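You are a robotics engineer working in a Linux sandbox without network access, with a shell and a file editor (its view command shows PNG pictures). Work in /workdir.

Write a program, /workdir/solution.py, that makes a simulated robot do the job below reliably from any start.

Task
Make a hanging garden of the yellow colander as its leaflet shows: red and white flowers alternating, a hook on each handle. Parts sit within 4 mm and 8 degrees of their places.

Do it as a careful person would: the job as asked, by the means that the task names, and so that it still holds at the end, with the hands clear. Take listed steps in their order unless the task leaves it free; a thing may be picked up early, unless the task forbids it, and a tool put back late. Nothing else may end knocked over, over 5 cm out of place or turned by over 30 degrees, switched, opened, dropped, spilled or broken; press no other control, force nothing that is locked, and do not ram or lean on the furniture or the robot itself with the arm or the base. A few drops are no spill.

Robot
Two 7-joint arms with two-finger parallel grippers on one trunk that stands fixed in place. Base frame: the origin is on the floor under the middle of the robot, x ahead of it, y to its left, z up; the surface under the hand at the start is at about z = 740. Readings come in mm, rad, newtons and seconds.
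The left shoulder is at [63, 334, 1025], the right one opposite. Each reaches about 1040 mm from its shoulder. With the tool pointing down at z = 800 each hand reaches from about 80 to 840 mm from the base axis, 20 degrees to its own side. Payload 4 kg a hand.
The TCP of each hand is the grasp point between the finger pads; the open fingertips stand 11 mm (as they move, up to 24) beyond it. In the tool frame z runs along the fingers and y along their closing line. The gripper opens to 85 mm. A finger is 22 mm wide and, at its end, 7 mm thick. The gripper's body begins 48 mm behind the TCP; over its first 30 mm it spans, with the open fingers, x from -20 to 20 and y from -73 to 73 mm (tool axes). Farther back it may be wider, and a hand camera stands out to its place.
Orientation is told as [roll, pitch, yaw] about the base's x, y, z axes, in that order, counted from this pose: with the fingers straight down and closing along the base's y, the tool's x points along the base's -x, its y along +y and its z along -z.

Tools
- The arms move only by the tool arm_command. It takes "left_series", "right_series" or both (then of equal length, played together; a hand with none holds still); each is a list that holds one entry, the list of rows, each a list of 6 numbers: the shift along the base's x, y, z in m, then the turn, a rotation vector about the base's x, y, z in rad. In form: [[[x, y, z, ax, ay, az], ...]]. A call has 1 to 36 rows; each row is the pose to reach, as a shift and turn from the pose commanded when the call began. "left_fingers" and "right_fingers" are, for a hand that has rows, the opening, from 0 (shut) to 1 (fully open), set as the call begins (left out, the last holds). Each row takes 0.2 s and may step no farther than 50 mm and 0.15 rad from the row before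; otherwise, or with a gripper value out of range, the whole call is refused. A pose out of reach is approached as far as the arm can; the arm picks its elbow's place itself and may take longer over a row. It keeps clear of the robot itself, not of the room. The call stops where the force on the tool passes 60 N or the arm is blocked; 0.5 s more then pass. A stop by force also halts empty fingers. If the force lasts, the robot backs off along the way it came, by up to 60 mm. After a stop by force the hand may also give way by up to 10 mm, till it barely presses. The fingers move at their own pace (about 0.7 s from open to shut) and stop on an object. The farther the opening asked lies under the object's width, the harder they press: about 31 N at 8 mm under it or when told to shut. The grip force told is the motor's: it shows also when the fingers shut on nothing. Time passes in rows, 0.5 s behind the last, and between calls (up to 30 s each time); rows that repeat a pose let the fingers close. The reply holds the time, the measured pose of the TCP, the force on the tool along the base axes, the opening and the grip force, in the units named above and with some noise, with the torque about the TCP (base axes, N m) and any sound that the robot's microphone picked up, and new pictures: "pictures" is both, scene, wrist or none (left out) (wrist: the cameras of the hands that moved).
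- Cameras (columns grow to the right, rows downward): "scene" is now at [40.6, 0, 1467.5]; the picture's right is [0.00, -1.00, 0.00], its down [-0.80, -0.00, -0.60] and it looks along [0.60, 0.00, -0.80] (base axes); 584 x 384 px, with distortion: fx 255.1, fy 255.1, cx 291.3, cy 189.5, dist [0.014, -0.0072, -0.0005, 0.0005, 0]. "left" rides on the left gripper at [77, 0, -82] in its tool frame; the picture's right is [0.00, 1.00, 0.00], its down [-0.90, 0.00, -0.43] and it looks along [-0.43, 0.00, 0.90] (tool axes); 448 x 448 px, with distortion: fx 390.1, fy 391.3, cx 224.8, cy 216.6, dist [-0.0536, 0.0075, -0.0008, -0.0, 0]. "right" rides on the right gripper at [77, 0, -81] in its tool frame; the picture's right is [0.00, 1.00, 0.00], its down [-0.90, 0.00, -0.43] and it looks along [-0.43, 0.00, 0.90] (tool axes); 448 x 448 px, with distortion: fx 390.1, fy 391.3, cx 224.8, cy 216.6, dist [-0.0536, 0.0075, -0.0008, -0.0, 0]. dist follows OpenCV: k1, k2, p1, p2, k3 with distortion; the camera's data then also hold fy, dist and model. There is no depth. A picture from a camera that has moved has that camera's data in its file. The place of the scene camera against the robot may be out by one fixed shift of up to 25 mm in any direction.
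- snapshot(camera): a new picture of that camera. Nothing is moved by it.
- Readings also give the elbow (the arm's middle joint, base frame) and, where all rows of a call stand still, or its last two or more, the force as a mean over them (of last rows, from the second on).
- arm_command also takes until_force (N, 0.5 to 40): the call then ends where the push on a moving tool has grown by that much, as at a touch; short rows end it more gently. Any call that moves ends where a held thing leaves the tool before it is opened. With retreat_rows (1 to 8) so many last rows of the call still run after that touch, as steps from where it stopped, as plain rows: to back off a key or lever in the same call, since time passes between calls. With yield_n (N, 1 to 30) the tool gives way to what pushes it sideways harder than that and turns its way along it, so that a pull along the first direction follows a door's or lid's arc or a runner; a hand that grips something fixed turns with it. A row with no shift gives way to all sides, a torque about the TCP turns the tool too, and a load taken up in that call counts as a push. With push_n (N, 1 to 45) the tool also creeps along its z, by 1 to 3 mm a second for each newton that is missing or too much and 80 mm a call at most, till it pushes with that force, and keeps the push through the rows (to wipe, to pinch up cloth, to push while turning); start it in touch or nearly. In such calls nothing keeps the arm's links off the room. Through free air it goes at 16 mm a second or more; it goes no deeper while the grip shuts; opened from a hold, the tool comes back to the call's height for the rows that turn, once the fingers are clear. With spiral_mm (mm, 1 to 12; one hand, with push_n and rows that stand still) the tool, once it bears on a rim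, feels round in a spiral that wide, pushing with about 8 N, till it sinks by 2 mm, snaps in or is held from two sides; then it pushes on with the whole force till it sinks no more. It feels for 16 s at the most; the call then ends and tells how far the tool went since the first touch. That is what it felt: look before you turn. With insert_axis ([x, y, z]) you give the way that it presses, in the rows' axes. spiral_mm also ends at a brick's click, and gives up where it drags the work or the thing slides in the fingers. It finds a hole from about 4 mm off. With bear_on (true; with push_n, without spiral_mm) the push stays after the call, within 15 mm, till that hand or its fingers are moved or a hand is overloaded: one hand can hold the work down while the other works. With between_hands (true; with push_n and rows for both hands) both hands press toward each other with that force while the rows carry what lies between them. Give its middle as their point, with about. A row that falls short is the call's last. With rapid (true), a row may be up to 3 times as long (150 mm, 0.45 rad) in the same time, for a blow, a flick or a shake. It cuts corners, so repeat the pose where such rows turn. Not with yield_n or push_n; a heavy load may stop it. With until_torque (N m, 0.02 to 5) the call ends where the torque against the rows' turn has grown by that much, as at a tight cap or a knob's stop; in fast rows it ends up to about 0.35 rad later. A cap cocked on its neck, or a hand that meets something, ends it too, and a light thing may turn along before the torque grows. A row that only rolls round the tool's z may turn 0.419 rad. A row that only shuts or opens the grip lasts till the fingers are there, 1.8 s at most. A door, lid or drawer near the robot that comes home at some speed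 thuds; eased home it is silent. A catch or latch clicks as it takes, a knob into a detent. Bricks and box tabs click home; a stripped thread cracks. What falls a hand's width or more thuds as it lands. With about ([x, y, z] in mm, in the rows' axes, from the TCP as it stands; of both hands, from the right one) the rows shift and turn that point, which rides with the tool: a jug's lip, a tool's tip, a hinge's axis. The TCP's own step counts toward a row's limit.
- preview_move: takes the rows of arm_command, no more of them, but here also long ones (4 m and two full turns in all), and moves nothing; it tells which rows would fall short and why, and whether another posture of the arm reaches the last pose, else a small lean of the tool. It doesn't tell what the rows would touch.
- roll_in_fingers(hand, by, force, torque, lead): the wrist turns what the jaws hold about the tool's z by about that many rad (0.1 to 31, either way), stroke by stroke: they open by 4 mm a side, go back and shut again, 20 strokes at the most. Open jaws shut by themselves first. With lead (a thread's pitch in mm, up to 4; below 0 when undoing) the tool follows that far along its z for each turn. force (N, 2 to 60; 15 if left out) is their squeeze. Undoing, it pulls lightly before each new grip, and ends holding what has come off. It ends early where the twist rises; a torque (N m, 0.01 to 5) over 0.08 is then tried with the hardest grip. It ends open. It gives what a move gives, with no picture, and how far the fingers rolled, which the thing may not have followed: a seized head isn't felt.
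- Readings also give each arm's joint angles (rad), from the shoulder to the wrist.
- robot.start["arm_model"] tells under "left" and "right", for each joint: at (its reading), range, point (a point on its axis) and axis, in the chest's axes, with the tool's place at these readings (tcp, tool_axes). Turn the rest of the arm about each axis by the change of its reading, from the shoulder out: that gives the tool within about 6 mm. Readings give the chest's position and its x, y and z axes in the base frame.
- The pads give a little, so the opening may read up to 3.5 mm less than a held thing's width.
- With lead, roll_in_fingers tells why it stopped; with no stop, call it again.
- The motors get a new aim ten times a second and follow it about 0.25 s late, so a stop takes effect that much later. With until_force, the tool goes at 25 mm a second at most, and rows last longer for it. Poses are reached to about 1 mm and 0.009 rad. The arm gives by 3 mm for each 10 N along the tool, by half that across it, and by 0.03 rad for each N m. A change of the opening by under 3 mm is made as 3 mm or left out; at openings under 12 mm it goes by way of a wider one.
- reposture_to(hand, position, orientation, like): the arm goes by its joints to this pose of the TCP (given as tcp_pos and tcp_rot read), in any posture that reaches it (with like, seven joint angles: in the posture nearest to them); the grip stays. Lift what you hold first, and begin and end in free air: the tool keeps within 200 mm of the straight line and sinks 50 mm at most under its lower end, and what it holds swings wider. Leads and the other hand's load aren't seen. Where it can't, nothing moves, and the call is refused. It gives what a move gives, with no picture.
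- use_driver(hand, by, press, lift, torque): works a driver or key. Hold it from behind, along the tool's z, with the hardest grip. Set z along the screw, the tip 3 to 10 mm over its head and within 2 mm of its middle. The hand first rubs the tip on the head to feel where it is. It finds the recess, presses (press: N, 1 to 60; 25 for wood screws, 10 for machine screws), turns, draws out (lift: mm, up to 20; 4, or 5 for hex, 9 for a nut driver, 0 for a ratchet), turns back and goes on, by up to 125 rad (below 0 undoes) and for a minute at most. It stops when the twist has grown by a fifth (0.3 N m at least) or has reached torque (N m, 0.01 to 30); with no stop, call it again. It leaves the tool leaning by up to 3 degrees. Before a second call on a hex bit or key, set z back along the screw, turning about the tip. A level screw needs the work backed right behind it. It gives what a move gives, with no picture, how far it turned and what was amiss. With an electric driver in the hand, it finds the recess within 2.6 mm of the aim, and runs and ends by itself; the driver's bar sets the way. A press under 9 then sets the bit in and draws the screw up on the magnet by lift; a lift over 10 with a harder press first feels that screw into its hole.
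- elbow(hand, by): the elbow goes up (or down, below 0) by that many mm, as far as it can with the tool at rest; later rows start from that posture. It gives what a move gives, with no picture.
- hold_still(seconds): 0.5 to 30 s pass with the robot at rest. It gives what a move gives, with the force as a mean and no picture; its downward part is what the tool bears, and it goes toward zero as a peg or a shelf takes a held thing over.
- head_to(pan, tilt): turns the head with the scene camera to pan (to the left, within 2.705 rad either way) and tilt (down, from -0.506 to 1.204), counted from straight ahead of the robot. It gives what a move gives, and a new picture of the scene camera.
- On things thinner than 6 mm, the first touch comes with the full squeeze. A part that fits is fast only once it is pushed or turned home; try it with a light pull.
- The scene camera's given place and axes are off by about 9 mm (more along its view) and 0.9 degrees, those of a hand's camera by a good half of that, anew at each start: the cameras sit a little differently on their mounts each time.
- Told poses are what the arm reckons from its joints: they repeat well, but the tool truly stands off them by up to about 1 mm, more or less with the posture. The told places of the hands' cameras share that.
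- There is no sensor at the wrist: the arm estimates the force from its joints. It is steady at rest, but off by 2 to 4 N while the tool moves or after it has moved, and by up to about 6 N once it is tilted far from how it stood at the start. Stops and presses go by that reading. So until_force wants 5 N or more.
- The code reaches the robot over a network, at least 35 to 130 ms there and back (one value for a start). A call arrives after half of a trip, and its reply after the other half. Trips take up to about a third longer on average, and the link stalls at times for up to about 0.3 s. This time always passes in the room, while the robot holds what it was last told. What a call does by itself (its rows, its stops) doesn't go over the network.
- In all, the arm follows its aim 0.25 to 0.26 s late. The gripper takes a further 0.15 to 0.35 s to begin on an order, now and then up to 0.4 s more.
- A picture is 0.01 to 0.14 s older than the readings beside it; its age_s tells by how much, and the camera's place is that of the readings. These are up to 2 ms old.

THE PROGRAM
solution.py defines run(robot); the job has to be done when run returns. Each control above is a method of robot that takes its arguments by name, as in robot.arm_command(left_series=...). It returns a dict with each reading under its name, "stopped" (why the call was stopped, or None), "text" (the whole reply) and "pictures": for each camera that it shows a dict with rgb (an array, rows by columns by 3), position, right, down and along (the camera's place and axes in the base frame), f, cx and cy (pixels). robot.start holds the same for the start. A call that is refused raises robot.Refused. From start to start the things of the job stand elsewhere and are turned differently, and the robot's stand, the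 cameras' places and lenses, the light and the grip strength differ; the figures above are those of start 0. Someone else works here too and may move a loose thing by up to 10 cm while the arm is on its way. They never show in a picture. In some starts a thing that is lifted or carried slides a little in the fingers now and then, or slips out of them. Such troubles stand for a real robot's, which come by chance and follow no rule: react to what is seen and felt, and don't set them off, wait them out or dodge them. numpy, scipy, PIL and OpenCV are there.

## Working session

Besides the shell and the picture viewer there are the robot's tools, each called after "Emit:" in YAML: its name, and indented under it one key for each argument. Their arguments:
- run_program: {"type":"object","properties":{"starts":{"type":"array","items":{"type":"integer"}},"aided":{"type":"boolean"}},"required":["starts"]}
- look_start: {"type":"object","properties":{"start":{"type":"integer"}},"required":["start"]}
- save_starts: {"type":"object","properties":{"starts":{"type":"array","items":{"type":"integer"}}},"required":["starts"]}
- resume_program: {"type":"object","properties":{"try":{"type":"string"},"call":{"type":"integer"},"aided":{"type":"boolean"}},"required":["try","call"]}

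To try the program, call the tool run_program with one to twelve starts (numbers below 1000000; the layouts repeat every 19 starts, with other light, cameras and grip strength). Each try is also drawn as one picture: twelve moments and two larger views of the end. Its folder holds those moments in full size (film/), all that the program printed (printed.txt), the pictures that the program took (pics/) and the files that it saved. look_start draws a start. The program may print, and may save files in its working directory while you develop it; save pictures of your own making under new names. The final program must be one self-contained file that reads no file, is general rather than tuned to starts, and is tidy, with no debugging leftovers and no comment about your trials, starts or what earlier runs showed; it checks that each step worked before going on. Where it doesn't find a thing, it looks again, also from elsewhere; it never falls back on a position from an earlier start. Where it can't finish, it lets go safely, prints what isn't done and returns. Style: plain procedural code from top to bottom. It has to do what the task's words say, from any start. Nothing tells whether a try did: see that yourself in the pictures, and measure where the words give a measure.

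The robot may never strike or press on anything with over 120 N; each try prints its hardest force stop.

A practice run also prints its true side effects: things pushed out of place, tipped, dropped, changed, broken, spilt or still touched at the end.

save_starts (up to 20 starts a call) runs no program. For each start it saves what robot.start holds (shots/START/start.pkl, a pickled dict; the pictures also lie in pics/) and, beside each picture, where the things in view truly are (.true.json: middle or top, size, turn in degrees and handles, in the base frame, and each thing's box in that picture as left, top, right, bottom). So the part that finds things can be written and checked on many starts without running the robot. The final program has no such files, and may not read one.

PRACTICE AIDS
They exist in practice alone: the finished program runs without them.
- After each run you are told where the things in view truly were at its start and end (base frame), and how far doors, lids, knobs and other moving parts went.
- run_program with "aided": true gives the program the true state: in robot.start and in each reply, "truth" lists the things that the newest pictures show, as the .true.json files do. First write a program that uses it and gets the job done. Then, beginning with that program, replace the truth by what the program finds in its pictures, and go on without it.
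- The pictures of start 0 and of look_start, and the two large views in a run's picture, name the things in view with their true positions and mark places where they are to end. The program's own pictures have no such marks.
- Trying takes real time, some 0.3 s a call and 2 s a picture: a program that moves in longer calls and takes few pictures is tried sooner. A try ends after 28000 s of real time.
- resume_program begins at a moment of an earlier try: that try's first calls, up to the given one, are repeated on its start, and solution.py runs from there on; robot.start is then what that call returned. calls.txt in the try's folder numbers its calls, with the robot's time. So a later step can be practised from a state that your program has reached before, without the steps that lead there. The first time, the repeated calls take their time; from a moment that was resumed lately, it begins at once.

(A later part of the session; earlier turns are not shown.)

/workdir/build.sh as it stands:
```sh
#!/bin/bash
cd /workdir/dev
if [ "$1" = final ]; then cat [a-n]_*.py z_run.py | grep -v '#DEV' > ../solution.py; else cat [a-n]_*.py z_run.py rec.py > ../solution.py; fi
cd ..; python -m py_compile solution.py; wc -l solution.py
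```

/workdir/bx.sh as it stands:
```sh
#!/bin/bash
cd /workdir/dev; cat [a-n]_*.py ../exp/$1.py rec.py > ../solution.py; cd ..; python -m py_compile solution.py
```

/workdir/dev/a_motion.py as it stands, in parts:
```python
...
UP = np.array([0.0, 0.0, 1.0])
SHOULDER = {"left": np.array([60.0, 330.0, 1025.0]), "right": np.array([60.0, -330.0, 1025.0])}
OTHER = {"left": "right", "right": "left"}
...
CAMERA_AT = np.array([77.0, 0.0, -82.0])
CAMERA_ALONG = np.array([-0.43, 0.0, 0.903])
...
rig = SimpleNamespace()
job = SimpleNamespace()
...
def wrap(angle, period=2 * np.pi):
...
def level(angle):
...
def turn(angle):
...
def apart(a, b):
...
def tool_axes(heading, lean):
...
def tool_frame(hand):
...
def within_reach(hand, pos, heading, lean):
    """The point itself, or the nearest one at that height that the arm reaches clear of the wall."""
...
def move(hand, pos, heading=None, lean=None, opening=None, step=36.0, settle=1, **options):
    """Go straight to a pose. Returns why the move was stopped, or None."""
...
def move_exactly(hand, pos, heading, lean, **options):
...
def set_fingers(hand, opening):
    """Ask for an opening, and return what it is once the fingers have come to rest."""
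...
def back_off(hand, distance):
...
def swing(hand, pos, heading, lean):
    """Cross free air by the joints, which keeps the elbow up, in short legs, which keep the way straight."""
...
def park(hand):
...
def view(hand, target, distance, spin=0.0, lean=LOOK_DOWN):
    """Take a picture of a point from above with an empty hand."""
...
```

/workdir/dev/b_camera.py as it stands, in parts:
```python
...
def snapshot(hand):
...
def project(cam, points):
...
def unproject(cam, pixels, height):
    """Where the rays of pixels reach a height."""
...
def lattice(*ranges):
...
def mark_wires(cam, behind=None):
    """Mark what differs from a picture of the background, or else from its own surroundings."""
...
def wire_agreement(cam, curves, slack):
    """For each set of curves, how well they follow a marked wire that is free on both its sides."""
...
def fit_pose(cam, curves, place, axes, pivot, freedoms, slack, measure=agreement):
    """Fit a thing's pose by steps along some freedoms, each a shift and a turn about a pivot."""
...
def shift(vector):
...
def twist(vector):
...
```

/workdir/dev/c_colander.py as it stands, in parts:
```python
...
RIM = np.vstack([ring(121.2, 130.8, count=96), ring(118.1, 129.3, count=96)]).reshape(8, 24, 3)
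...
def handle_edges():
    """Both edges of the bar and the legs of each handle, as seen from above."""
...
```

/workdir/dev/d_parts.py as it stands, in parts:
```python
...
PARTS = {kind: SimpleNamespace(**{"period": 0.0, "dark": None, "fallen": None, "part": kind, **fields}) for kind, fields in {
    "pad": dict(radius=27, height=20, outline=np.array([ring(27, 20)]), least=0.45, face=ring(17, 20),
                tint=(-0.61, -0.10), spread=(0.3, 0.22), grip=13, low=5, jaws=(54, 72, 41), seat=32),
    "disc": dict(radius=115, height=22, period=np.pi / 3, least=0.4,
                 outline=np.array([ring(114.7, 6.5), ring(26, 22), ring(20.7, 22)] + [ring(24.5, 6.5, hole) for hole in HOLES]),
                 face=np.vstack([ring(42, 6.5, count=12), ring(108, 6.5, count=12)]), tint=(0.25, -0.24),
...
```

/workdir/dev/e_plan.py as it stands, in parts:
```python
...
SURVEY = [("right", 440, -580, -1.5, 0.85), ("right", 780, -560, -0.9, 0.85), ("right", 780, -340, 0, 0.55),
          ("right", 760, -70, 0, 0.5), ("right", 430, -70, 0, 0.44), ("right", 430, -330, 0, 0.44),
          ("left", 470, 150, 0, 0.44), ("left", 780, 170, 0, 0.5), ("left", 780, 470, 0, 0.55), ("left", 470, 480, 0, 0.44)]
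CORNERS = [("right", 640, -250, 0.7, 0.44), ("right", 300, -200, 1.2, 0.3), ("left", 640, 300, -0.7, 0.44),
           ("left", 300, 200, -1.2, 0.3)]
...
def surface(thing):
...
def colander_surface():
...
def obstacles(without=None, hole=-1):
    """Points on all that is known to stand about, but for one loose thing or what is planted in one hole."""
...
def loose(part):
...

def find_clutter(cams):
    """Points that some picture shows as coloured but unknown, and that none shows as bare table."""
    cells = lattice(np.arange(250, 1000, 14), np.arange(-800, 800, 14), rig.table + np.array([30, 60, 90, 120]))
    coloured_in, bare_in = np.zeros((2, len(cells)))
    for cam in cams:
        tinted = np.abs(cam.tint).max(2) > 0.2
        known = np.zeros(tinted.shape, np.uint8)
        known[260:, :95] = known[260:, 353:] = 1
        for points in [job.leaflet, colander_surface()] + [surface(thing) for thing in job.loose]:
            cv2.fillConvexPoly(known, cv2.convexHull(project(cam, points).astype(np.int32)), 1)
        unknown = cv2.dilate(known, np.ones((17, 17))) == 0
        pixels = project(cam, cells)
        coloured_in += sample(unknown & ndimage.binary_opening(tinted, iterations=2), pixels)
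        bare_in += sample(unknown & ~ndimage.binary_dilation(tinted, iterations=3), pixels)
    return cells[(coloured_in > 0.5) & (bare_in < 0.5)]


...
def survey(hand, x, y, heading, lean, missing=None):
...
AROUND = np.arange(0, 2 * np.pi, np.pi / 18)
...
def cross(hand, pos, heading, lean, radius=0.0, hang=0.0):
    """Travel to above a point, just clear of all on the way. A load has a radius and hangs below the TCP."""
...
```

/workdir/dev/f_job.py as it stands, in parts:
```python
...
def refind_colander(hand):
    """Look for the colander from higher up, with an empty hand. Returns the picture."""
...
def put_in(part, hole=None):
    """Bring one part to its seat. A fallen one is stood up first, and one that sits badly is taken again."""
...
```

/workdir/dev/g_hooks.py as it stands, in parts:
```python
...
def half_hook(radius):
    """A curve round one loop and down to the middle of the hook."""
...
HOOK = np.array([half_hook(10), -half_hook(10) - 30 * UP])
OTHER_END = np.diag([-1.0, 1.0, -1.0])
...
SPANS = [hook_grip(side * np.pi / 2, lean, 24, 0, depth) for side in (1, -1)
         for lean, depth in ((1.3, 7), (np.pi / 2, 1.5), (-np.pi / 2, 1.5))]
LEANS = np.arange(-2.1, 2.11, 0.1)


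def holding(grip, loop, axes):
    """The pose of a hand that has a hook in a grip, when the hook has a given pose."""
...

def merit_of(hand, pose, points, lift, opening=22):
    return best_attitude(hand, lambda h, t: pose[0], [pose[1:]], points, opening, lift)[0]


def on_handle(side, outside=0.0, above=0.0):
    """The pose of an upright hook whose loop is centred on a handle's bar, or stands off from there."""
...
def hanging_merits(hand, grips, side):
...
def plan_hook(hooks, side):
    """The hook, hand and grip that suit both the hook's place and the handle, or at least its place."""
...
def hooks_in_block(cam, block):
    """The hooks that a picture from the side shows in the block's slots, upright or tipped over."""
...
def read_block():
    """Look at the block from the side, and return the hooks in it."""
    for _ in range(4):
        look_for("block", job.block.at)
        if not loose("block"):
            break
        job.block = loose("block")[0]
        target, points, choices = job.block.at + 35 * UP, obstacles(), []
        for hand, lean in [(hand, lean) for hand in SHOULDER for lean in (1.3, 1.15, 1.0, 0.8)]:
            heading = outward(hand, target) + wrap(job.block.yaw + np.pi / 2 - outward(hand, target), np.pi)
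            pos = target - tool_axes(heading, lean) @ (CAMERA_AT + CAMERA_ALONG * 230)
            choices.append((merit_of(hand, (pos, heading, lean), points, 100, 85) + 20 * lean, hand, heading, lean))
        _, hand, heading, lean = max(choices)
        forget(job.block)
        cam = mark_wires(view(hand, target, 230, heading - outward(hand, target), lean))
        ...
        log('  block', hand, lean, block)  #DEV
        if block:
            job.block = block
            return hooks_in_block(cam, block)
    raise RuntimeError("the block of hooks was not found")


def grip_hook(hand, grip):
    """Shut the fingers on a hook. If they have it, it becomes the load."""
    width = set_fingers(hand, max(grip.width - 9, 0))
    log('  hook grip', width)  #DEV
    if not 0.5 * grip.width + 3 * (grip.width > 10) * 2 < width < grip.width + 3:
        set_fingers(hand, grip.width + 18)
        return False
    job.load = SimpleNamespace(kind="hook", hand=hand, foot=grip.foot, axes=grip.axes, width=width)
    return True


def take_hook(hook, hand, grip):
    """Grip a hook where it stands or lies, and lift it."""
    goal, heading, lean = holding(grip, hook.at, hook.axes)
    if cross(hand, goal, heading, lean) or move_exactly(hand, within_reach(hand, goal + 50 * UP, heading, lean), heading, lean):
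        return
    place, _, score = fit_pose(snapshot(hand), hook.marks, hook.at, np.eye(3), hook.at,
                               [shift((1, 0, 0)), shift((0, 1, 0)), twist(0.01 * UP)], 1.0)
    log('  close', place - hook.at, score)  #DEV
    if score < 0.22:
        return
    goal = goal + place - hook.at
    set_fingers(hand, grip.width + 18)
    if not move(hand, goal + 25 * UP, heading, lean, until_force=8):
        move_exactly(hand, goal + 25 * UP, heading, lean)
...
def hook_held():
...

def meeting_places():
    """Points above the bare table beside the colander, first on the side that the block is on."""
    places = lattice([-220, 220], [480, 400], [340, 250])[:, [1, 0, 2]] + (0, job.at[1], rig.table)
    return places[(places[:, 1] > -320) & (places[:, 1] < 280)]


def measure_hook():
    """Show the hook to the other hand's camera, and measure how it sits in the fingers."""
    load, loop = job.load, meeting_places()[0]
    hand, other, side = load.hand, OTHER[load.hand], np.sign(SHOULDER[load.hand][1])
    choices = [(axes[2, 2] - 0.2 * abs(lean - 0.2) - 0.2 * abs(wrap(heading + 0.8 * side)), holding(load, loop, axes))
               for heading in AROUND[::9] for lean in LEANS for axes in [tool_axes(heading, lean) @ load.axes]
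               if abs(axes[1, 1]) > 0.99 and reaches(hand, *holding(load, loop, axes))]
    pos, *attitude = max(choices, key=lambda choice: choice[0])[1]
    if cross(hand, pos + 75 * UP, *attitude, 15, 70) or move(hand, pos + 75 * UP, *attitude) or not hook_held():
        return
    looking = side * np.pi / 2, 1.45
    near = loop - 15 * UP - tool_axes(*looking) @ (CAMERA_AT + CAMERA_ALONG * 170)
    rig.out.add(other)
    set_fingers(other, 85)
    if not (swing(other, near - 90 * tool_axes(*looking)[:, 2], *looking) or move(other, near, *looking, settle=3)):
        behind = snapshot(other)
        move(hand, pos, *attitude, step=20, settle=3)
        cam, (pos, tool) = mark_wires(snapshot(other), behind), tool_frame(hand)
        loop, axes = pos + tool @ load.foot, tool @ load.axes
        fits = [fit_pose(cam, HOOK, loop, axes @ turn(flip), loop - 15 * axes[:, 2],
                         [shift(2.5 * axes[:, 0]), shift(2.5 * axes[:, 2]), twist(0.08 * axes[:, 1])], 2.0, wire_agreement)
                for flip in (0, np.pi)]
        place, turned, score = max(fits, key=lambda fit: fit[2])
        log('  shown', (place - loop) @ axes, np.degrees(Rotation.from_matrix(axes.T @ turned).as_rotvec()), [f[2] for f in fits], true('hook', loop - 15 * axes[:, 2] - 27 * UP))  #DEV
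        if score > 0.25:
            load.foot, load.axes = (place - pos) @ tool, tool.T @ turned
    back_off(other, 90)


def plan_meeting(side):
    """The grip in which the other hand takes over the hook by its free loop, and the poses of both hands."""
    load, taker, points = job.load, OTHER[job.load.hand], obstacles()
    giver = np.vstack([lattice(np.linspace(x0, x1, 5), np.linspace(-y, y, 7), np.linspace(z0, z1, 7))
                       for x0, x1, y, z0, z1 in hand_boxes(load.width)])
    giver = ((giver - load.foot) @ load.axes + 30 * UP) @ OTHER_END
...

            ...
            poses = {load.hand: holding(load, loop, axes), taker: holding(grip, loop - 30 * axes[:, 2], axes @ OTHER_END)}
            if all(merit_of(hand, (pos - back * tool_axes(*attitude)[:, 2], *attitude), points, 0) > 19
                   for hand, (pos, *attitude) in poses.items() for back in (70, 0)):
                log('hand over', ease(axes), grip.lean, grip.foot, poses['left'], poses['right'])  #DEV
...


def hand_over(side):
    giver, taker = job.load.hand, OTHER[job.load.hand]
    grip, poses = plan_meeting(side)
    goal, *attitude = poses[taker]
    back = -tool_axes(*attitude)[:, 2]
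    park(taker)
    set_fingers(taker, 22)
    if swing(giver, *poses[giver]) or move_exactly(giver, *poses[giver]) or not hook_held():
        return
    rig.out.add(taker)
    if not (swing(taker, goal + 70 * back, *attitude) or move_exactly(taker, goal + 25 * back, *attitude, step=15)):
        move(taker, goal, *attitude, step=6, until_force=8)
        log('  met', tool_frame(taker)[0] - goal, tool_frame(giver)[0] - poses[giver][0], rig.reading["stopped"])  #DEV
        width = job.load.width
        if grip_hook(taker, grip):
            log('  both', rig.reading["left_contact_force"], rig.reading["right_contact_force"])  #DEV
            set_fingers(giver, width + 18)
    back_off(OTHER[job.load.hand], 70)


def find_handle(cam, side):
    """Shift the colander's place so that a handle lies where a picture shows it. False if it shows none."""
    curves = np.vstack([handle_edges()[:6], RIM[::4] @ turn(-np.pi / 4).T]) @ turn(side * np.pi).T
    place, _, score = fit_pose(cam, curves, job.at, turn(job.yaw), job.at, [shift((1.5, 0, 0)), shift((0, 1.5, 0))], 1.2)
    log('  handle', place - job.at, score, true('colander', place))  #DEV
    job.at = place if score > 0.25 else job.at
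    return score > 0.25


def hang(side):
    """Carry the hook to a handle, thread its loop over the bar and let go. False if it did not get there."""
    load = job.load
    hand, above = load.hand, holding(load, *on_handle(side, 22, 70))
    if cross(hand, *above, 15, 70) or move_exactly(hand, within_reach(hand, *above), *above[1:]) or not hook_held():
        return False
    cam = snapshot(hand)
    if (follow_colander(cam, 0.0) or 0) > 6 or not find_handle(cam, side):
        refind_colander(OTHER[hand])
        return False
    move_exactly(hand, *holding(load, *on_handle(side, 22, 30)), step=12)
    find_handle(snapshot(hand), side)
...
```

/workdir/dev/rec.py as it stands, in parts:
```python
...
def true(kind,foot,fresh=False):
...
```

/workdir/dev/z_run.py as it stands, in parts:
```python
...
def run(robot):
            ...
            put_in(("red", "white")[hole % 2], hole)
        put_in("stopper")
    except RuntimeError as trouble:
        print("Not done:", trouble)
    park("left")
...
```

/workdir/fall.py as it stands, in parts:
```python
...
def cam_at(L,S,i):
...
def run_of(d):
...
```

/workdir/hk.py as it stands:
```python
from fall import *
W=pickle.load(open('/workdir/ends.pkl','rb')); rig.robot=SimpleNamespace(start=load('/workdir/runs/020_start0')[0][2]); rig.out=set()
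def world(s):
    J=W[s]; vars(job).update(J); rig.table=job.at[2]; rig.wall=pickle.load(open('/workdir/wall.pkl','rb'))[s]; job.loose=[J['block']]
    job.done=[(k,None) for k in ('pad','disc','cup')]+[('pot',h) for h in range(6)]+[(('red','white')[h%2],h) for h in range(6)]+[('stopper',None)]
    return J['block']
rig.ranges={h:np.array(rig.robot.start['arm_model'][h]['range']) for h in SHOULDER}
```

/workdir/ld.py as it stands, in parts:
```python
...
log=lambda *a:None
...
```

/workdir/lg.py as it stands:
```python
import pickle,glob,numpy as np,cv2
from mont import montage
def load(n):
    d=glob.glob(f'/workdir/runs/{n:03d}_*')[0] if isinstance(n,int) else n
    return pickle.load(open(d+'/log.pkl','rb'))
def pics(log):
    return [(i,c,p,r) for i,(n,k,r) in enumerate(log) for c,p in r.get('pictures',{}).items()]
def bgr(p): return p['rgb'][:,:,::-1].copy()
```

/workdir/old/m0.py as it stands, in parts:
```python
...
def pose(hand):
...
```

```bash
cd /workdir; cp dev/g_hooks.py old/g_hooks_v3.py; python - <<'E'
import re
p='dev/g_hooks.py'; s=open(p).read()
def sub(a,b,count=1):
    global s
    assert a in s, a
    s=s.replace(a,b,count)
def block(start,end,new):
    global s
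    i=s.index(start); j=s.index(end,i) if end else len(s)
    s=s[:i]+new+s[j:]

sub("((1.3, 7), (np.pi / 2, 1.5), (-np.pi / 2, 1.5))","((1.3, 7), (np.pi / 2, 2.3), (-np.pi / 2, 2.3))")
sub("""LEANS = np.arange(-2.1, 2.11, 0.1)
""","""LEANS = np.arange(-2.1, 2.11, 0.1)
PARTS["hook"] = SimpleNamespace(part="hook", radius=40, jaws=(24, 42, 15), fallen=SimpleNamespace(body=HOOK.reshape(-1, 3)))
""")
sub("""            return hooks_in_block(cam, block)
    raise RuntimeError("the block of hooks was not found")
""","""            return hooks_in_block(cam, block)
    return []


def hooks_lying(cam):
    \"\"\"A hook that a picture shows flat on the table, once for each of its loops.\"\"\"
    pixels = np.argwhere((cam.wires > 0.25) & ~silhouettes(cam, [job.leaflet, colander_surface()]))[:, ::-1]
    spots = np.unique(np.round(unproject(cam, np.vstack([pixels, [[224, 224]]]), rig.table + 2) / 3), axis=0) * 3
    spots = spots[(np.linalg.norm(spots - cam.at, axis=1) < 700) & (spots[:, 1] > rig.wall + 15)] * (1, 1, 0) + (rig.table + 2) * UP
    turns = Rotation.from_euler("ZX", lattice(np.arange(0, np.pi, 0.17), [np.pi / 2, -np.pi / 2]))
    curves = HOOK + 15 * UP
    scores = np.array([wire_agreement(cam, spots[:, None, None] + curves[:, ::2] @ axes.T, 1.5) for axes in turns.as_matrix()])
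    freedoms = [shift((1, 0, 0)), shift((0, 1, 0)), twist(0.04 * UP)]
    place, axes, score = max((fit_pose(cam, curves, spots[k], turns[t].as_matrix(), spots[k], freedoms, 1.0, wire_agreement)
                              for t, k in enumerate(scores.argmax(1))), key=lambda fit: fit[2])
    log('  flat hook', place, score, len(spots), true('hook', place))  #DEV
    edges = np.array([side * (half_hook(radius) + 15 * UP) for radius in (8, 12) for side in (1, -1)]) @ axes.T
    return [SimpleNamespace(at=place + 15 * end[:, 2], axes=end, floor=rig.table - 2, marks=edges - 15 * end[:, 2])
            for end in (axes, axes @ OTHER_END) if score > 0.3]


def find_hooks():
    \"\"\"The hooks in the block, or else one that has fallen on the table.\"\"\"
    hooks = read_block()
    for stop in sorted(SURVEY + CORNERS, key=lambda stop: apart(stop[1:], (job.block.at + job.at) / 2)):
        hooks = hooks or hooks_lying(mark_wires(survey(*stop)))
    return hooks
""")
sub("""    if not 0.5 * grip.width + 3 * (grip.width > 10) * 2 < width < grip.width + 3:""","""    if not 0.8 * grip.width - 1.2 < width < grip.width + 3:""")

block("def meeting_places():","def plan_meeting",'''def meeting_places():
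    """Points above the table, beside the colander."""
    places = lattice([-220, 220, -150, 150], [480, 400], [340, 270])[:, [1, 0, 2]] + (0, job.at[1], rig.table)
    return places[(places[:, 1] > -340) & (places[:, 1] < 340)]


def plan_showing():
    """Poses in which one hand holds the hook flat to the other's camera, if it can be with no garden behind it."""
    load, points = job.load, obstacles()
    hand, side = load.hand, np.sign(SHOULDER[load.hand][1])
    views = [(loop, side * facing) for facing in (np.pi / 2, 1.2, 1.95, 0.8) for loop in meeting_places()]
    for loop, facing in sorted(views, key=lambda view: apart(view[0] + 300 * level(view[1]), job.at) < 260):
        looking = loop - 15 * UP - tool_axes(facing, 1.45) @ (CAMERA_AT + CAMERA_ALONG * 170), facing, 1.45
        if all(merit_of(OTHER[hand], backed(looking, back), points, 0, 85) > 15 for back in (90, 0)):
            choices = [(axes[2, 2] - 0.2 * abs(lean - 0.2) - 0.2 * abs(wrap(heading + 0.8 * side)), holding(load, loop, axes))
                       for heading in facing + AROUND[::9] for lean in LEANS for axes in [tool_axes(heading, lean) @ load.axes]
                       if abs(axes[:, 1] @ level(facing)) > 0.98 and abs(axes[2, 2]) > 0.7]
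            for _, showing in sorted(choices, key=lambda choice: -choice[0]):
                if merit_of(hand, showing, points, 75) > 15:
                    return showing, looking
    raise RuntimeError("the hook cannot be shown to the other hand")


def measure_hook():
    """Show the hook to the other hand's camera, and measure how it sits in the fingers."""
    load, ((pos, *attitude), looking) = job.load, plan_showing()
    hand, other = load.hand, OTHER[load.hand]
    log('  showing', pos, attitude, looking)  #DEV
    if cross(hand, pos + 75 * UP, *attitude, 15, 70) or move(hand, pos + 75 * UP, *attitude) or not hook_held():
        return
    rig.out.add(other)
    set_fingers(other, 85)
    if not (swing(other, *backed(looking, 90)) or move(other, *looking, settle=3)):
        behind = snapshot(other)
        move(hand, pos, *attitude, step=20, settle=3)
        cam, (pos, tool) = mark_wires(snapshot(other), behind), tool_frame(hand)
        loop, axes = pos + tool @ load.foot, tool @ load.axes
        fits = [fit_pose(cam, HOOK, loop, axes @ turn(flip), loop - 15 * axes[:, 2],
                         [shift(2.5 * axes[:, 0]), shift(2.5 * axes[:, 2]), twist(0.08 * axes[:, 1])], 2.0, wire_agreement)
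                for flip in (0, np.pi)]
        place, turned, score = max(fits, key=lambda fit: fit[2])
        log('  shown', (place - loop) @ axes, np.degrees(Rotation.from_matrix(axes.T @ turned).as_rotvec()), [f[2] for f in fits], true('hook', loop - 15 * axes[:, 2] - 27 * UP))  #DEV
        if score > 0.25:
            load.foot, load.axes = (place - pos) @ tool, tool.T @ turned
    back_off(other, 90)


''')
sub("""def merit_of(hand""",'''def backed(pose, distance):
    """A hand's pose drawn back along its fingers."""
    return (pose[0] - distance * tool_axes(*pose[1:])[:, 2], *pose[1:])


def merit_of(hand''')
sub("""            if all(merit_of(hand, (pos - back * tool_axes(*attitude)[:, 2], *attitude), points, 0) > 19
                   for hand, (pos, *attitude) in poses.items() for back in (70, 0)):""",
"""            if all(merit_of(hand, backed(pose, back), points, 0) > 19 for hand, pose in poses.items() for back in (70, 0)):""")
block("def hand_over(side):",None,'''def hand_over(side):
    giver, taker, width = job.load.hand, OTHER[job.load.hand], job.load.width
    grip, poses = plan_meeting(side)
    park(taker)
    set_fingers(taker, 22)
    if swing(giver, *poses[giver]) or move_exactly(giver, *poses[giver]) or not hook_held():
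        return
    rig.out.add(taker)
    if not (swing(taker, *backed(poses[taker], 70)) or move_exactly(taker, *backed(poses[taker], 25), step=15)):
        move(taker, *poses[taker], step=6, until_force=8)
        log('  met', tool_frame(taker)[0] - poses[taker][0], tool_frame(giver)[0] - poses[giver][0], rig.reading["stopped"])  #DEV
        if np.linalg.norm(tool_frame(taker)[0] - poses[taker][0]) < 3 and grip_hook(taker, grip):
            log('  both', rig.reading["left_contact_force"], rig.reading["right_contact_force"])  #DEV
            set_fingers(giver, width + 18)
    back_off(OTHER[job.load.hand], 70)


def find_handle(cam, side):
    """Shift the colander's place so that a handle lies where a picture shows it. False if it shows none."""
    curves = np.vstack([handle_edges()[:6], RIM[::4] @ turn(-np.pi / 4).T]) @ turn(side * np.pi).T
    place, _, score = fit_pose(cam, curves, job.at, turn(job.yaw), job.at, [shift((1.5, 0, 0)), shift((0, 1.5, 0))], 1.2)
    log('  handle', place - job.at, score, true('colander', place))  #DEV
    job.at = place if score > 0.35 else job.at
    return score > 0.35


def look_at_handle(side):
    """Carry the hook to where the hand's camera sees a handle past the fingers. False if it is not seen there."""
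    load, (bar, _) = job.load, on_handle(side)
    pos, *attitude = holding(load, *on_handle(side, 0, 125))
    eye, along = tool_axes(*attitude) @ CAMERA_AT, tool_axes(*attitude) @ CAMERA_ALONG
    pos = within_reach(load.hand, bar - eye + along * (pos + eye - bar)[2] / min(along[2], -0.6), *attitude)
    pos[2] = holding(load, *on_handle(side, 0, 125))[0][2]
    stopped = cross(load.hand, pos, *attitude, 15, 70) or move(load.hand, pos, *attitude, settle=3)
    return not stopped and find_handle(snapshot(load.hand), side)


def hang(side):
    """Carry the hook to a handle, thread its loop over the bar and let go. False if it did not get there."""
    load, hand = job.load, job.load.hand
    if not look_at_handle(side) and hook_held():
        refind_colander(OTHER[hand])
        look_at_handle(side)
    if not hook_held():
        return False
    for above in (125, 45):
        pos, *attitude = holding(load, *on_handle(side, 22, above))
        if move(hand, within_reach(hand, pos, *attitude), *attitude, step=20):
            return False
    find_handle(snapshot(hand), side)
    way = [(22, 28), (13.2, 17.8), (3.9, 7.3), (1, -1)]
    move_exactly(hand, *holding(load, *on_handle(side, *way[0])), step=8)
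    for k, offset in enumerate(way[1:]):
        if (move(hand, *holding(load, *on_handle(side, *offset)), step=4, until_force=6) and k < 2) or not hook_held():
            log('  BLOCKED', k, rig.reading[hand + "_contact_force"])  #DEV
            for offset in way[k::-1] + [(22, 45)]:
                move(hand, *holding(load, *on_handle(side, *offset)), step=6)
            return False
        log('  in', rig.reading["stopped"], rig.reading[hand + "_contact_force"])  #DEV
    job.load = None
    return True


def hook_on_handle(cam, side):
    """How far from the middle of a handle a picture shows a hook, or None if it shows none."""
    find_handle(mark_wires(cam), side)
    loop, axes = on_handle(side, 0, -4.25)
    place, _, score = fit_pose(cam, HOOK[:1], loop, axes, loop, [shift(3 * axes[:, 1]), twist(0.05 * UP)], 1.5, wire_agreement)
    log('  hung', (place - loop) @ axes, score, true('hook', loop - 42 * UP))  #DEV
    return apart(place, loop) if score > 0.22 else None


def leave_hook(side, grip):
    """Let go of a hung hook and look at it, sliding it to the handle's middle if need be. False if it is not there."""
    for _ in range(3):
        set_fingers(grip.hand, 18)
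        move(grip.hand, *holding(grip, *on_handle(side, 1, 45)), step=10)
        set_fingers(grip.hand, 85)
        off = hook_on_handle(snapshot(grip.hand), side)
        if off is None or off < 2.5:
            break
        set_fingers(grip.hand, 2 * off + 18)
        move(grip.hand, *holding(grip, *on_handle(side, 1, -2)), step=8, until_force=6)
        set_fingers(grip.hand, 0)
    return off is not None or hook_on_handle(view(grip.hand, on_handle(side)[0], 230), side) is not None


def hang_hook(side):
    """Bring a hook to one handle, passing it from hand to hand where one grip does not serve all the way."""
    for _ in range(12):
        if not hook_held():
            for hand in SHOULDER:
                if rig.reading[hand + "_opening"] < 60:
                    set_fingers(hand, 85)
            plan = plan_hook(find_hooks(), side)
            log('hook', side, plan[1], plan[2].lean, plan[2].foot, rig.reading["time_s"])  #DEV
            take_hook(*plan)
        if hook_held():
            measure_hook()
        if hook_held():
            grip = job.load
            if hanging_merits(grip.hand, [grip], side)[0] < 3:
                hand_over(side)
            elif hang(side) and leave_hook(side, grip):
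                return
    raise RuntimeError("a hook could not be hung")


def hang_hooks():
    job.block = (loose("block") or [SimpleNamespace(at=job.at)])[0]
    for side in (0, 1):
        hang_hook(side)
''')
open(p,'w').write(s)

p='dev/e_plan.py'; s=open(p).read()
sub("""def find_clutter(cams):""",'''def silhouettes(cam, clouds):
    """The part of a picture that the open fingers and some known things take up."""
    known = np.zeros(cam.bright.shape, np.uint8)
    known[260:, :95] = known[260:, 353:] = 1
    for points in clouds:
        cv2.fillConvexPoly(known, cv2.convexHull(project(cam, points).astype(np.int32)), 1)
    return cv2.dilate(known, np.ones((17, 17))) > 0


def find_clutter(cams):''')
sub("""        known = np.zeros(tinted.shape, np.uint8)
        known[260:, :95] = known[260:, 353:] = 1
        for points in [job.leaflet, colander_surface()] + [surface(thing) for thing in job.loose]:
            cv2.fillConvexPoly(known, cv2.convexHull(project(cam, points).astype(np.int32)), 1)
        unknown = cv2.dilate(known, np.ones((17, 17))) == 0
""","""        unknown = ~silhouettes(cam, [job.leaflet, colander_surface()] + [surface(thing) for thing in job.loose])
""")
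open(p,'w').write(s)

p='dev/z_run.py'; s=open(p).read()
sub("""        put_in("stopper")
""","""        put_in("stopper")
        hang_hooks()
""")
open(p,'w').write(s)
E
./build.sh; cat ld.py | head -20
```

```text
1592 solution.py
import sys,glob
from lg import *
np.set_printoptions(precision=2,suppress=True,linewidth=200)
for f in sorted(glob.glob('/workdir/dev/[a-n]_*.py')): exec(compile(open(f).read(),f,'exec'))
rig.table=740.; rig.wall=-520.
log=lambda *a:None
rig.mount={};rig.grey={}
def grey_of(P):
    im=np.vstack([p['rgb'][:290:4,::4].reshape(-1,3) for p in P]).astype(float)+8
    uv=np.log(im[:,[0,2]]/im[:,[1]]); return np.median(uv[(np.abs(uv).max(1)<0.35)&(im.max(1)<230)],0)
_D=None
def cams_of(s,h):
    global _D
    if _D is None: _D=pickle.load(open('/workdir/cache.pkl','rb'))
    if h not in _D[s]: return []
    d=_D[s][h]; rig.mount[h]=d['mount']; rig.grey[h]=grey_of(d['P'][:6])
    return [develop(p,h) for p in d['P']]
STARTS=[95,96,97,98,99,100,101,102,103,104,105,106,107,108,109,110,130,112,113,134]
def draw(im,cam,curves,col=(0,255,255),k=1):
    for q in project(cam,curves).reshape(-1,2): cv2.circle(im,tuple(int(round((v+.5)*k-.5)) for v in q),1,col,-1)
```

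```bash
cd /workdir; python - <<'E'
p='dev/g_hooks.py'; s=open(p).read()
i=s.index("    load, (bar, _) = job.load, on_handle(side)"); j=s.index("    stopped = cross(load.hand, pos")
s=s[:i]+'''    load = job.load
    high, *attitude = holding(load, *on_handle(side, 0, 125))
    sight, along = on_handle(side)[0] - high - tool_axes(*attitude) @ CAMERA_AT, tool_axes(*attitude) @ CAMERA_ALONG
    pos = within_reach(load.hand, high + (sight - along * sight[2] / min(along[2], -0.6)) * (1, 1, 0), *attitude)
'''+s[j:]
open(p,'w').write(s)
E
cat > tk.py <<'E'
import time,hk
from hk import *
import ld
for s in (map(int,sys.argv[1:]) if sys.argv[1:] else range(19)):
    b=job.block=world(s); y=b.yaw%np.pi; t=time.time()
    hooks=[SimpleNamespace(at=b.at+al*level(y)+45*UP,axes=turn(y),floor=rig.table+27) for al in (32.5,-32.5)]
    def show():
        a,l=plan_showing(); return 'show y%+d f%.1f g%d'%((a[0]+tool_axes(*a[1:])@job.load.foot-job.at)[1],l[1],apart(l[0]+380*level(l[1]),job.at))
    for side in (0,1):
      try:
        h,hand,g=plan_hook(hooks,side); hooks=[x for x in hooks if x is not h]
        o=[(hand,g.width,float(round(g.lean,1)))]
        job.load=SimpleNamespace(hand=hand,**vars(g)); o.append(show())
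        while hanging_merits(job.load.hand,[job.load],side)[0]<3 and len(o)<6:
            g,_=plan_meeting(side); job.load=SimpleNamespace(hand=OTHER[job.load.hand],**vars(g)); o.append((job.load.hand,float(round(g.lean,1)))); o.append(show())
        print(s,side,o,hanging_merits(job.load.hand,[job.load],side).round(),round(time.time()-t,1))
      except RuntimeError as e: print(s,side,o,e)
E
python tk.py
```

```text
0 0 [('right', 4, 0.1), 'show y-220 f-1.6 g534'] [24.] 0.2
0 1 [('right', 4, 0.0), 'show y-220 f-1.6 g534'] [23.] 0.3
1 0 [('right', 4, -0.0), 'show y-220 f-1.6 g532'] [24.] 0.2
1 1 [('right', 4, 0.0), 'show y-220 f-1.6 g532'] [23.] 0.3
2 0 [('right', 4, 0.4), 'show y-220 f-1.6 g534'] [18.] 0.2
2 1 [('right', 4, 0.0), 'show y-220 f-1.6 g534'] [24.] 0.3
3 0 [('right', 4, 0.0), 'show y-220 f-1.6 g539', ('left', 0.0), 'show y+220 f1.6 g539'] [23.] 0.2
3 1 [('right', 4, 0.0), 'show y-220 f-1.6 g539'] [24.] 0.4
4 0 [('right', 4, 0.0), 'show y-220 f-1.6 g529', ('left', -0.0), 'show y+150 f1.6 g459'] [25.] 0.2
4 1 [('right', 4, 0.1), 'show y-220 f-1.6 g529'] [24.] 0.3
5 0 [('right', 4, 0.0), 'show y-220 f-1.6 g531'] [24.] 0.2
5 1 [('right', 4, -0.0), 'show y-220 f-1.6 g531'] [25.] 0.3
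6 0 [('right', 4, -0.0), 'show y-220 f-1.6 g528'] [24.] 0.2
6 1 [('right', 4, 0.0), 'show y-220 f-1.6 g528'] [23.] 0.3
7 0 [('right', 4, 0.2), 'show y-220 f-1.6 g532'] [25.] 0.1
7 1 [('right', 4, 0.0), 'show y-220 f-1.6 g532'] [24.] 0.3
8 0 [('right', 4, 0.3), 'show y-220 f-1.6 g535'] [25.] 0.1
8 1 [('right', 4, 0.0), 'show y-220 f-1.6 g535'] [24.] 0.3
9 0 [('right', 4, 0.0), 'show y-150 f-1.6 g459'] [24.] 0.2
9 1 [('right', 4, -0.0), 'show y-150 f-1.6 g459'] [25.] 0.3
10 0 [('right', 4, -0.0), 'show y-220 f-1.6 g530'] [25.] 0.1
10 1 [('right', 4, 0.0), 'show y-220 f-1.6 g530'] [25.] 0.3
11 0 [('right', 4, 0.0), 'show y-220 f-1.6 g528'] [24.] 0.2
11 1 [('right', 4, 0.2), 'show y-220 f-1.6 g528'] [25.] 0.3
12 0 [('right', 4, -0.0), 'show y-220 f-1.6 g532'] [24.] 0.2
12 1 [('right', 4, 0.0), 'show y-220 f-1.6 g532'] [23.] 0.3
13 0 [('right', 4, -0.0), 'show y-220 f-1.6 g539'] [24.] 0.1
13 1 [('right', 4, 0.0), 'show y-220 f-1.6 g539'] [23.] 0.3
14 0 [('right', 4, 0.0), 'show y-220 f-1.6 g532'] [23.] 0.1
14 1 [('right', 4, 0.1), 'show y-220 f-1.6 g532'] [24.] 0.3
15 0 [('right', 24, 1.3), 'show y-220 f-1.6 g530', ('left', 0.1), 'show y+220 f1.6 g530'] [25.] 0.2
15 1 [('right', 24, 1.3), 'show y-220 f-1.6 g530', ('left', 0.0), 'show y+220 f1.6 g530'] [24.] 0.4
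16 0 [('right', 24, 1.3), 'show y-220 f-1.6 g529', ('left', 0.0), 'show y-150 f1.6 g160'] [26.] 0.2
16 1 [('right', 24, 1.3), 'show y-220 f-1.6 g529', ('left', -0.0), 'show y-150 f1.6 g160'] [26.] 0.4
17 0 [('right', 4, 0.0), 'show y-220 f-1.6 g530'] [24.] 0.2
17 1 [('right', 4, -0.0), 'show y-220 f-1.6 g530'] [25.] 0.3
18 0 [('right', 4, 0.3), 'show y-220 f-1.6 g548'] [25.] 0.2
18 1 [('right', 4, 0.0), 'show y-220 f-1.6 g548'] [25.] 0.3
```

```bash
cd /workdir; sed -i 's/return places\[(places\[:, 1\] > -340) & (places\[:, 1\] < 340)\]/return places[(places[:, 1] > -340) \& (places[:, 1] < 420)]/' dev/g_hooks.py; python tk.py 4 16; python mkres.py; ./bx.sh e5
```

```text
4 0 [('right', 4, 0.0), 'show y-220 f-1.6 g529', ('left', -0.0), 'show y+220 f1.6 g529'] [25.] 0.3
4 1 [('right', 4, 0.1), 'show y-220 f-1.6 g529'] [24.] 0.4
16 0 [('right', 24, 1.3), 'show y-220 f-1.6 g529', ('left', 0.0), 'show y+149 f1.6 g459'] [26.] 0.2
16 1 [('right', 24, 1.3), 'show y-220 f-1.6 g529', ('left', -0.0), 'show y+149 f1.6 g459'] [26.] 0.4
[821.9, 832.5, 853.0, 862.1, 906.9, 919.5, 930.7, 963.3]
```

Emit:
resume_program:
  try: "020_start16"
  call: 530
  aided: true

```text
start 16: the program ran to its end; ended at 1250 s after 203 calls; force stops 0; side effects: none; picture: runs/027_start16/film.png
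truly, at the start (base frame, mm): yellow colander middle [506.0, 252.0, 805.0], turned -8.0 degrees; blue cup stopper middle [720.0, 427.0, 756.0], turned -107.0 degrees; cork pot disc middle [546.0, 545.0, 751.0], turned 89.0 degrees; clay watering cup middle [717.0, 258.0, 780.0], turned 64.0 degrees; round drain pad middle [714.0, 350.0, 750.0], turned 95.0 degrees; white flower plug middle [639.0, -340.0, 788.0], turned 14.0 degrees; red flower plug middle [582.0, -97.0, 788.0], turned 0.0 degrees; little clay pot middle [511.0, -178.0, 767.0], turned -139.0 degrees; white flower plug middle [744.0, -388.0, 788.0], turned -175.0 degrees; little clay pot middle [550.0, 6.0, 767.0], turned -78.0 degrees; red flower plug middle [736.0, -193.0, 788.0], turned 103.0 degrees; little clay pot middle [709.0, -51.0, 767.0], turned -110.0 degrees; large steel hook middle [831.0, -120.0, 770.0], turned -66.0 degrees; little clay pot middle [619.0, -171.0, 767.0], turned 168.0 degrees; red flower plug middle [439.0, -62.0, 788.0], turned -140.0 degrees; little clay pot middle [700.0, 33.0, 767.0], turned 80.0 degrees
truly, at the end (base frame, mm): yellow colander middle [506.0, 252.0, 805.0], turned -8.0 degrees; blue cup stopper middle [508.0, 252.0, 911.0], turned -127.0 degrees; cork pot disc middle [507.0, 253.0, 875.0], turned 52.0 degrees; clay watering cup middle [507.0, 253.0, 864.0], turned 64.0 degrees; white flower plug middle [446.0, 300.0, 882.0], turned 25.0 degrees; red flower plug middle [436.0, 224.0, 882.0], turned 22.0 degrees; little clay pot middle [496.0, 177.0, 857.0], turned -109.0 degrees; white flower plug middle [496.0, 177.0, 882.0], turned -94.0 degrees; little clay pot middle [578.0, 282.0, 857.0], turned -48.0 degrees; red flower plug middle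 [517.0, 330.0, 882.0], turned 133.0 degrees; little clay pot middle [435.0, 223.0, 857.0], turned -50.0 degrees; large steel hook middle [372.0, 271.0, 845.0], turned -9.0 degrees; little clay pot middle [445.0, 300.0, 857.0], turned -173.0 degrees; red flower plug middle [567.0, 206.0, 882.0], turned -91.0 degrees; little clay pot middle [568.0, 205.0, 857.0], turned 50.0 degrees; little clay pot middle [517.0, 329.0, 857.0], turned 63.0 degrees
```

```bash
cd /workdir; cut -c1-170 runs/027_start16/log.txt | grep -v ' in None'; cat runs/027_start16/printed.txt
```

```text
6   block right 1.30 ((kind, block), (at, [843.3 -148.1 739.1]), (yaw, 1.99), (score, 0.50))
6   slot [0.4 -2.4 29.9] -0.03 (0.58, 0.40) T[1.0 -1.6 -41.1] yaw -66 tilt 3
6   slot [-1.1 0.2 29.9] -0.06 (0.66, 0.45) T[-25.5 57.7 -41.1] yaw -66 tilt 3
6 hook 0 right 1.30 [0.0 0.0 17.7] 853.20
12   close [-1.8 -1.2 0.0] 0.31
18   lift [-0.4 -0.2 -0.2] None
20   hook grip 22.90
21   showing [480.0 16.7 1087.1] (1.57, 1.10) ([480.0 103.9 1068.8], -1.57, 1.45)
36   shown [1.0 0.0 1.2] [0.0 1.6 0.0] (0.54, 0.34) T[0.7 2.6 1.9] yaw 1 tilt 14
37 hand over 0.46 0.00 [15.5 0.0 21.0] ([494.0 34.6 1060.5], 3.14, -0.03) ([479.0 15.3 1006.3], -1.57, -1.80)
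46 REFUSED right ([479.0 15.3 1006.3], -1.57, -1.80) (0.20, 0.49, -0.02, 1.82, -1.19, 1.02, -1.01) [0.1 1.0 0.0 1.9 -1.7 1.8 -0.2] it found no way there; nothing moved
54   met [0.8 0.3 -0.1] [-0.3 0.1 -0.2] None
56   hook grip 4.10
56   both (-1.60, 1.30, 1.70) (0.20, -2.50, 0.00)
59   showing [460.6 402.5 1096.6] (-0.00, 0.20) ([480.0 331.0 1068.8], 1.57, 1.45)
61 REFUSED right ([478.8 -52.5 1039.6], -1.57, -0.10) (0.07, 0.41, 0.02, 1.81, -1.09, 1.18, -1.04) [0.5 0.4 0.0 1.3 -0.1 1.3 -2.1] it found no way there; nothing moved
78   shown [2.4 -0.0 -0.6] [-0.0 1.6 -0.0] (0.49, 0.39) T[1.9 0.1 -1.8] yaw -1 tilt 169
87   handle [-0.7 -0.3 0.0] 0.55 T[0.1 -0.1 0.9] yaw -8 tilt 0
90   handle [0.3 -0.6 0.0] 0.59 T[-0.2 0.4 0.9] yaw -8 tilt 0
100   handle [0.2 0.2 0.0] 0.62 T[-0.4 0.2 0.9] yaw -8 tilt 0
100   hung [0.0 -0.6 0.0] 0.58 T[0.8 -0.2 -0.8] yaw -9 tilt 177
106   block right 1.30 ((kind, block), (at, [843.3 -147.9 739.1]), (yaw, 1.99), (score, 0.58))
106   slot [-20.6 3.4 20.3] -0.82 (0.24, 0.19) T[-458.2 389.2 33.9] yaw -9 tilt 177
106   slot [-0.7 -0.1 30.0] -0.04 (0.70, 0.50) T[-484.4 448.7 33.9] yaw -9 tilt 177
106 hook 1 right 1.30 [0.0 0.0 17.7] 1060.50
110   close [-1.0 -2.2 0.0] 0.40
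115   lift [-0.3 0.5 0.0] None
117   hook grip 22.90
118   showing [480.0 16.0 1087.1] (1.57, 1.10) ([480.0 103.2 1068.8], -1.57, 1.45)
133   shown [1.5 0.0 3.2] [-0.0 -1.3 0.0] (0.65, 0.45) T none
134 hand over 0.52 0.30 [-15.5 0.0 21.0] ([490.0 30.6 1133.5], -0.35, 0.28) ([472.7 16.3 1078.3], -1.92, -1.80)
143 REFUSED right ([472.7 16.3 1078.3], -1.92, -1.80) (0.28, 0.21, -0.05, 1.97, -1.27, 0.72, -1.33) [0.2 0.8 0.0 2.3 -2.1 1.8 -0.0] it found no way there; nothing moved
151   met [0.6 -0.4 -0.5] [-0.4 -0.2 -0.1] None
153   hook grip 4.10
153   both (-1.00, -1.00, 1.40) (2.90, 1.50, -1.60)
156   showing [491.0 401.8 1102.8] (-0.00, 0.20) ([480.0 330.3 1068.8], 1.57, 1.45)
157 REFUSED right ([448.8 -47.8 1063.1], -1.92, -0.10) (0.17, 0.15, 0.03, 2.10, -1.28, 0.85, -1.17) [0.6 0.4 0.0 1.4 -0.1 1.3 -2.5] it found no way there; nothing moved
174   shown [3.1 -0.0 3.1] [0.0 0.6 0.0] (0.26, 0.15) T none
183   handle [-1.6 0.2 0.0] 0.48 T[1.3 0.0 0.9] yaw -8 tilt 0
186   handle [3.3 -0.9 0.0] 0.15 T[-2.1 0.9 0.9] yaw -8 tilt 0
197   handle [0.4 0.1 0.0] 0.43 T[0.9 -0.1 0.9] yaw -8 tilt 0
197   hung [0.0 0.6 0.0] 0.47 T none
```

View /workdir/runs/027_start16/film.png

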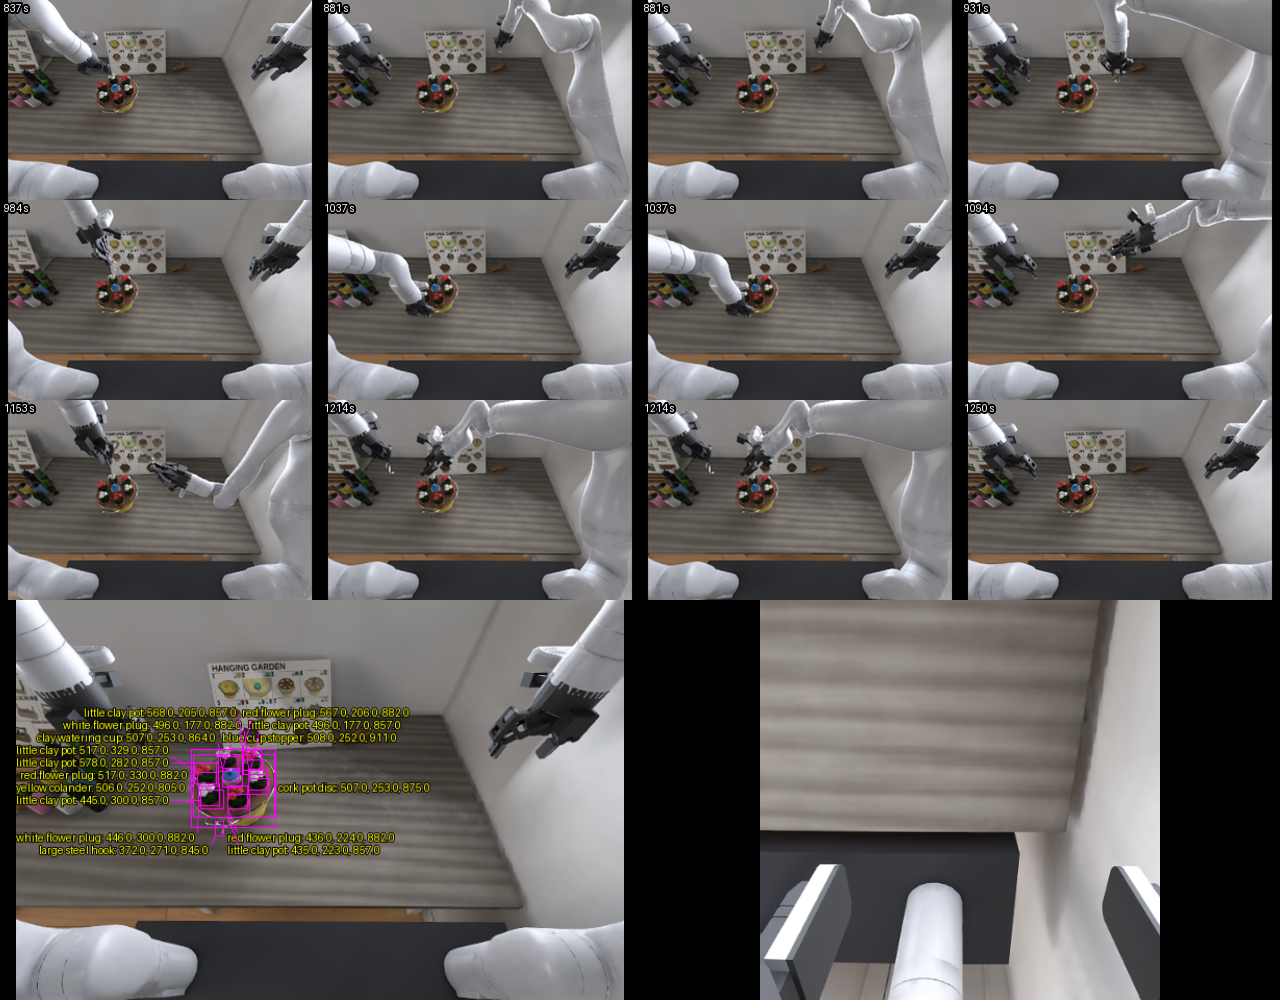

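```bash
cd /workdir; python - <<E
from fall import *
L,S,J=run_of('runs/027_start16')
ims=[]
for i in (36,78,133,174):
    idx=[k for k in S if k<i][-1]
    cam=mark_wires(cam_at(L,S,i),cam_at(L,S,idx))
    ims.append(np.vstack([cam.rgb,np.dstack([(cam.wires*255).astype(np.uint8)]*3)]))
cv2.imwrite('v/a.png',cv2.resize(np.hstack(ims),None,fx=0.8,fy=0.8,interpolation=cv2.INTER_AREA)[...,::-1])
E
```

```text
(no output)
```

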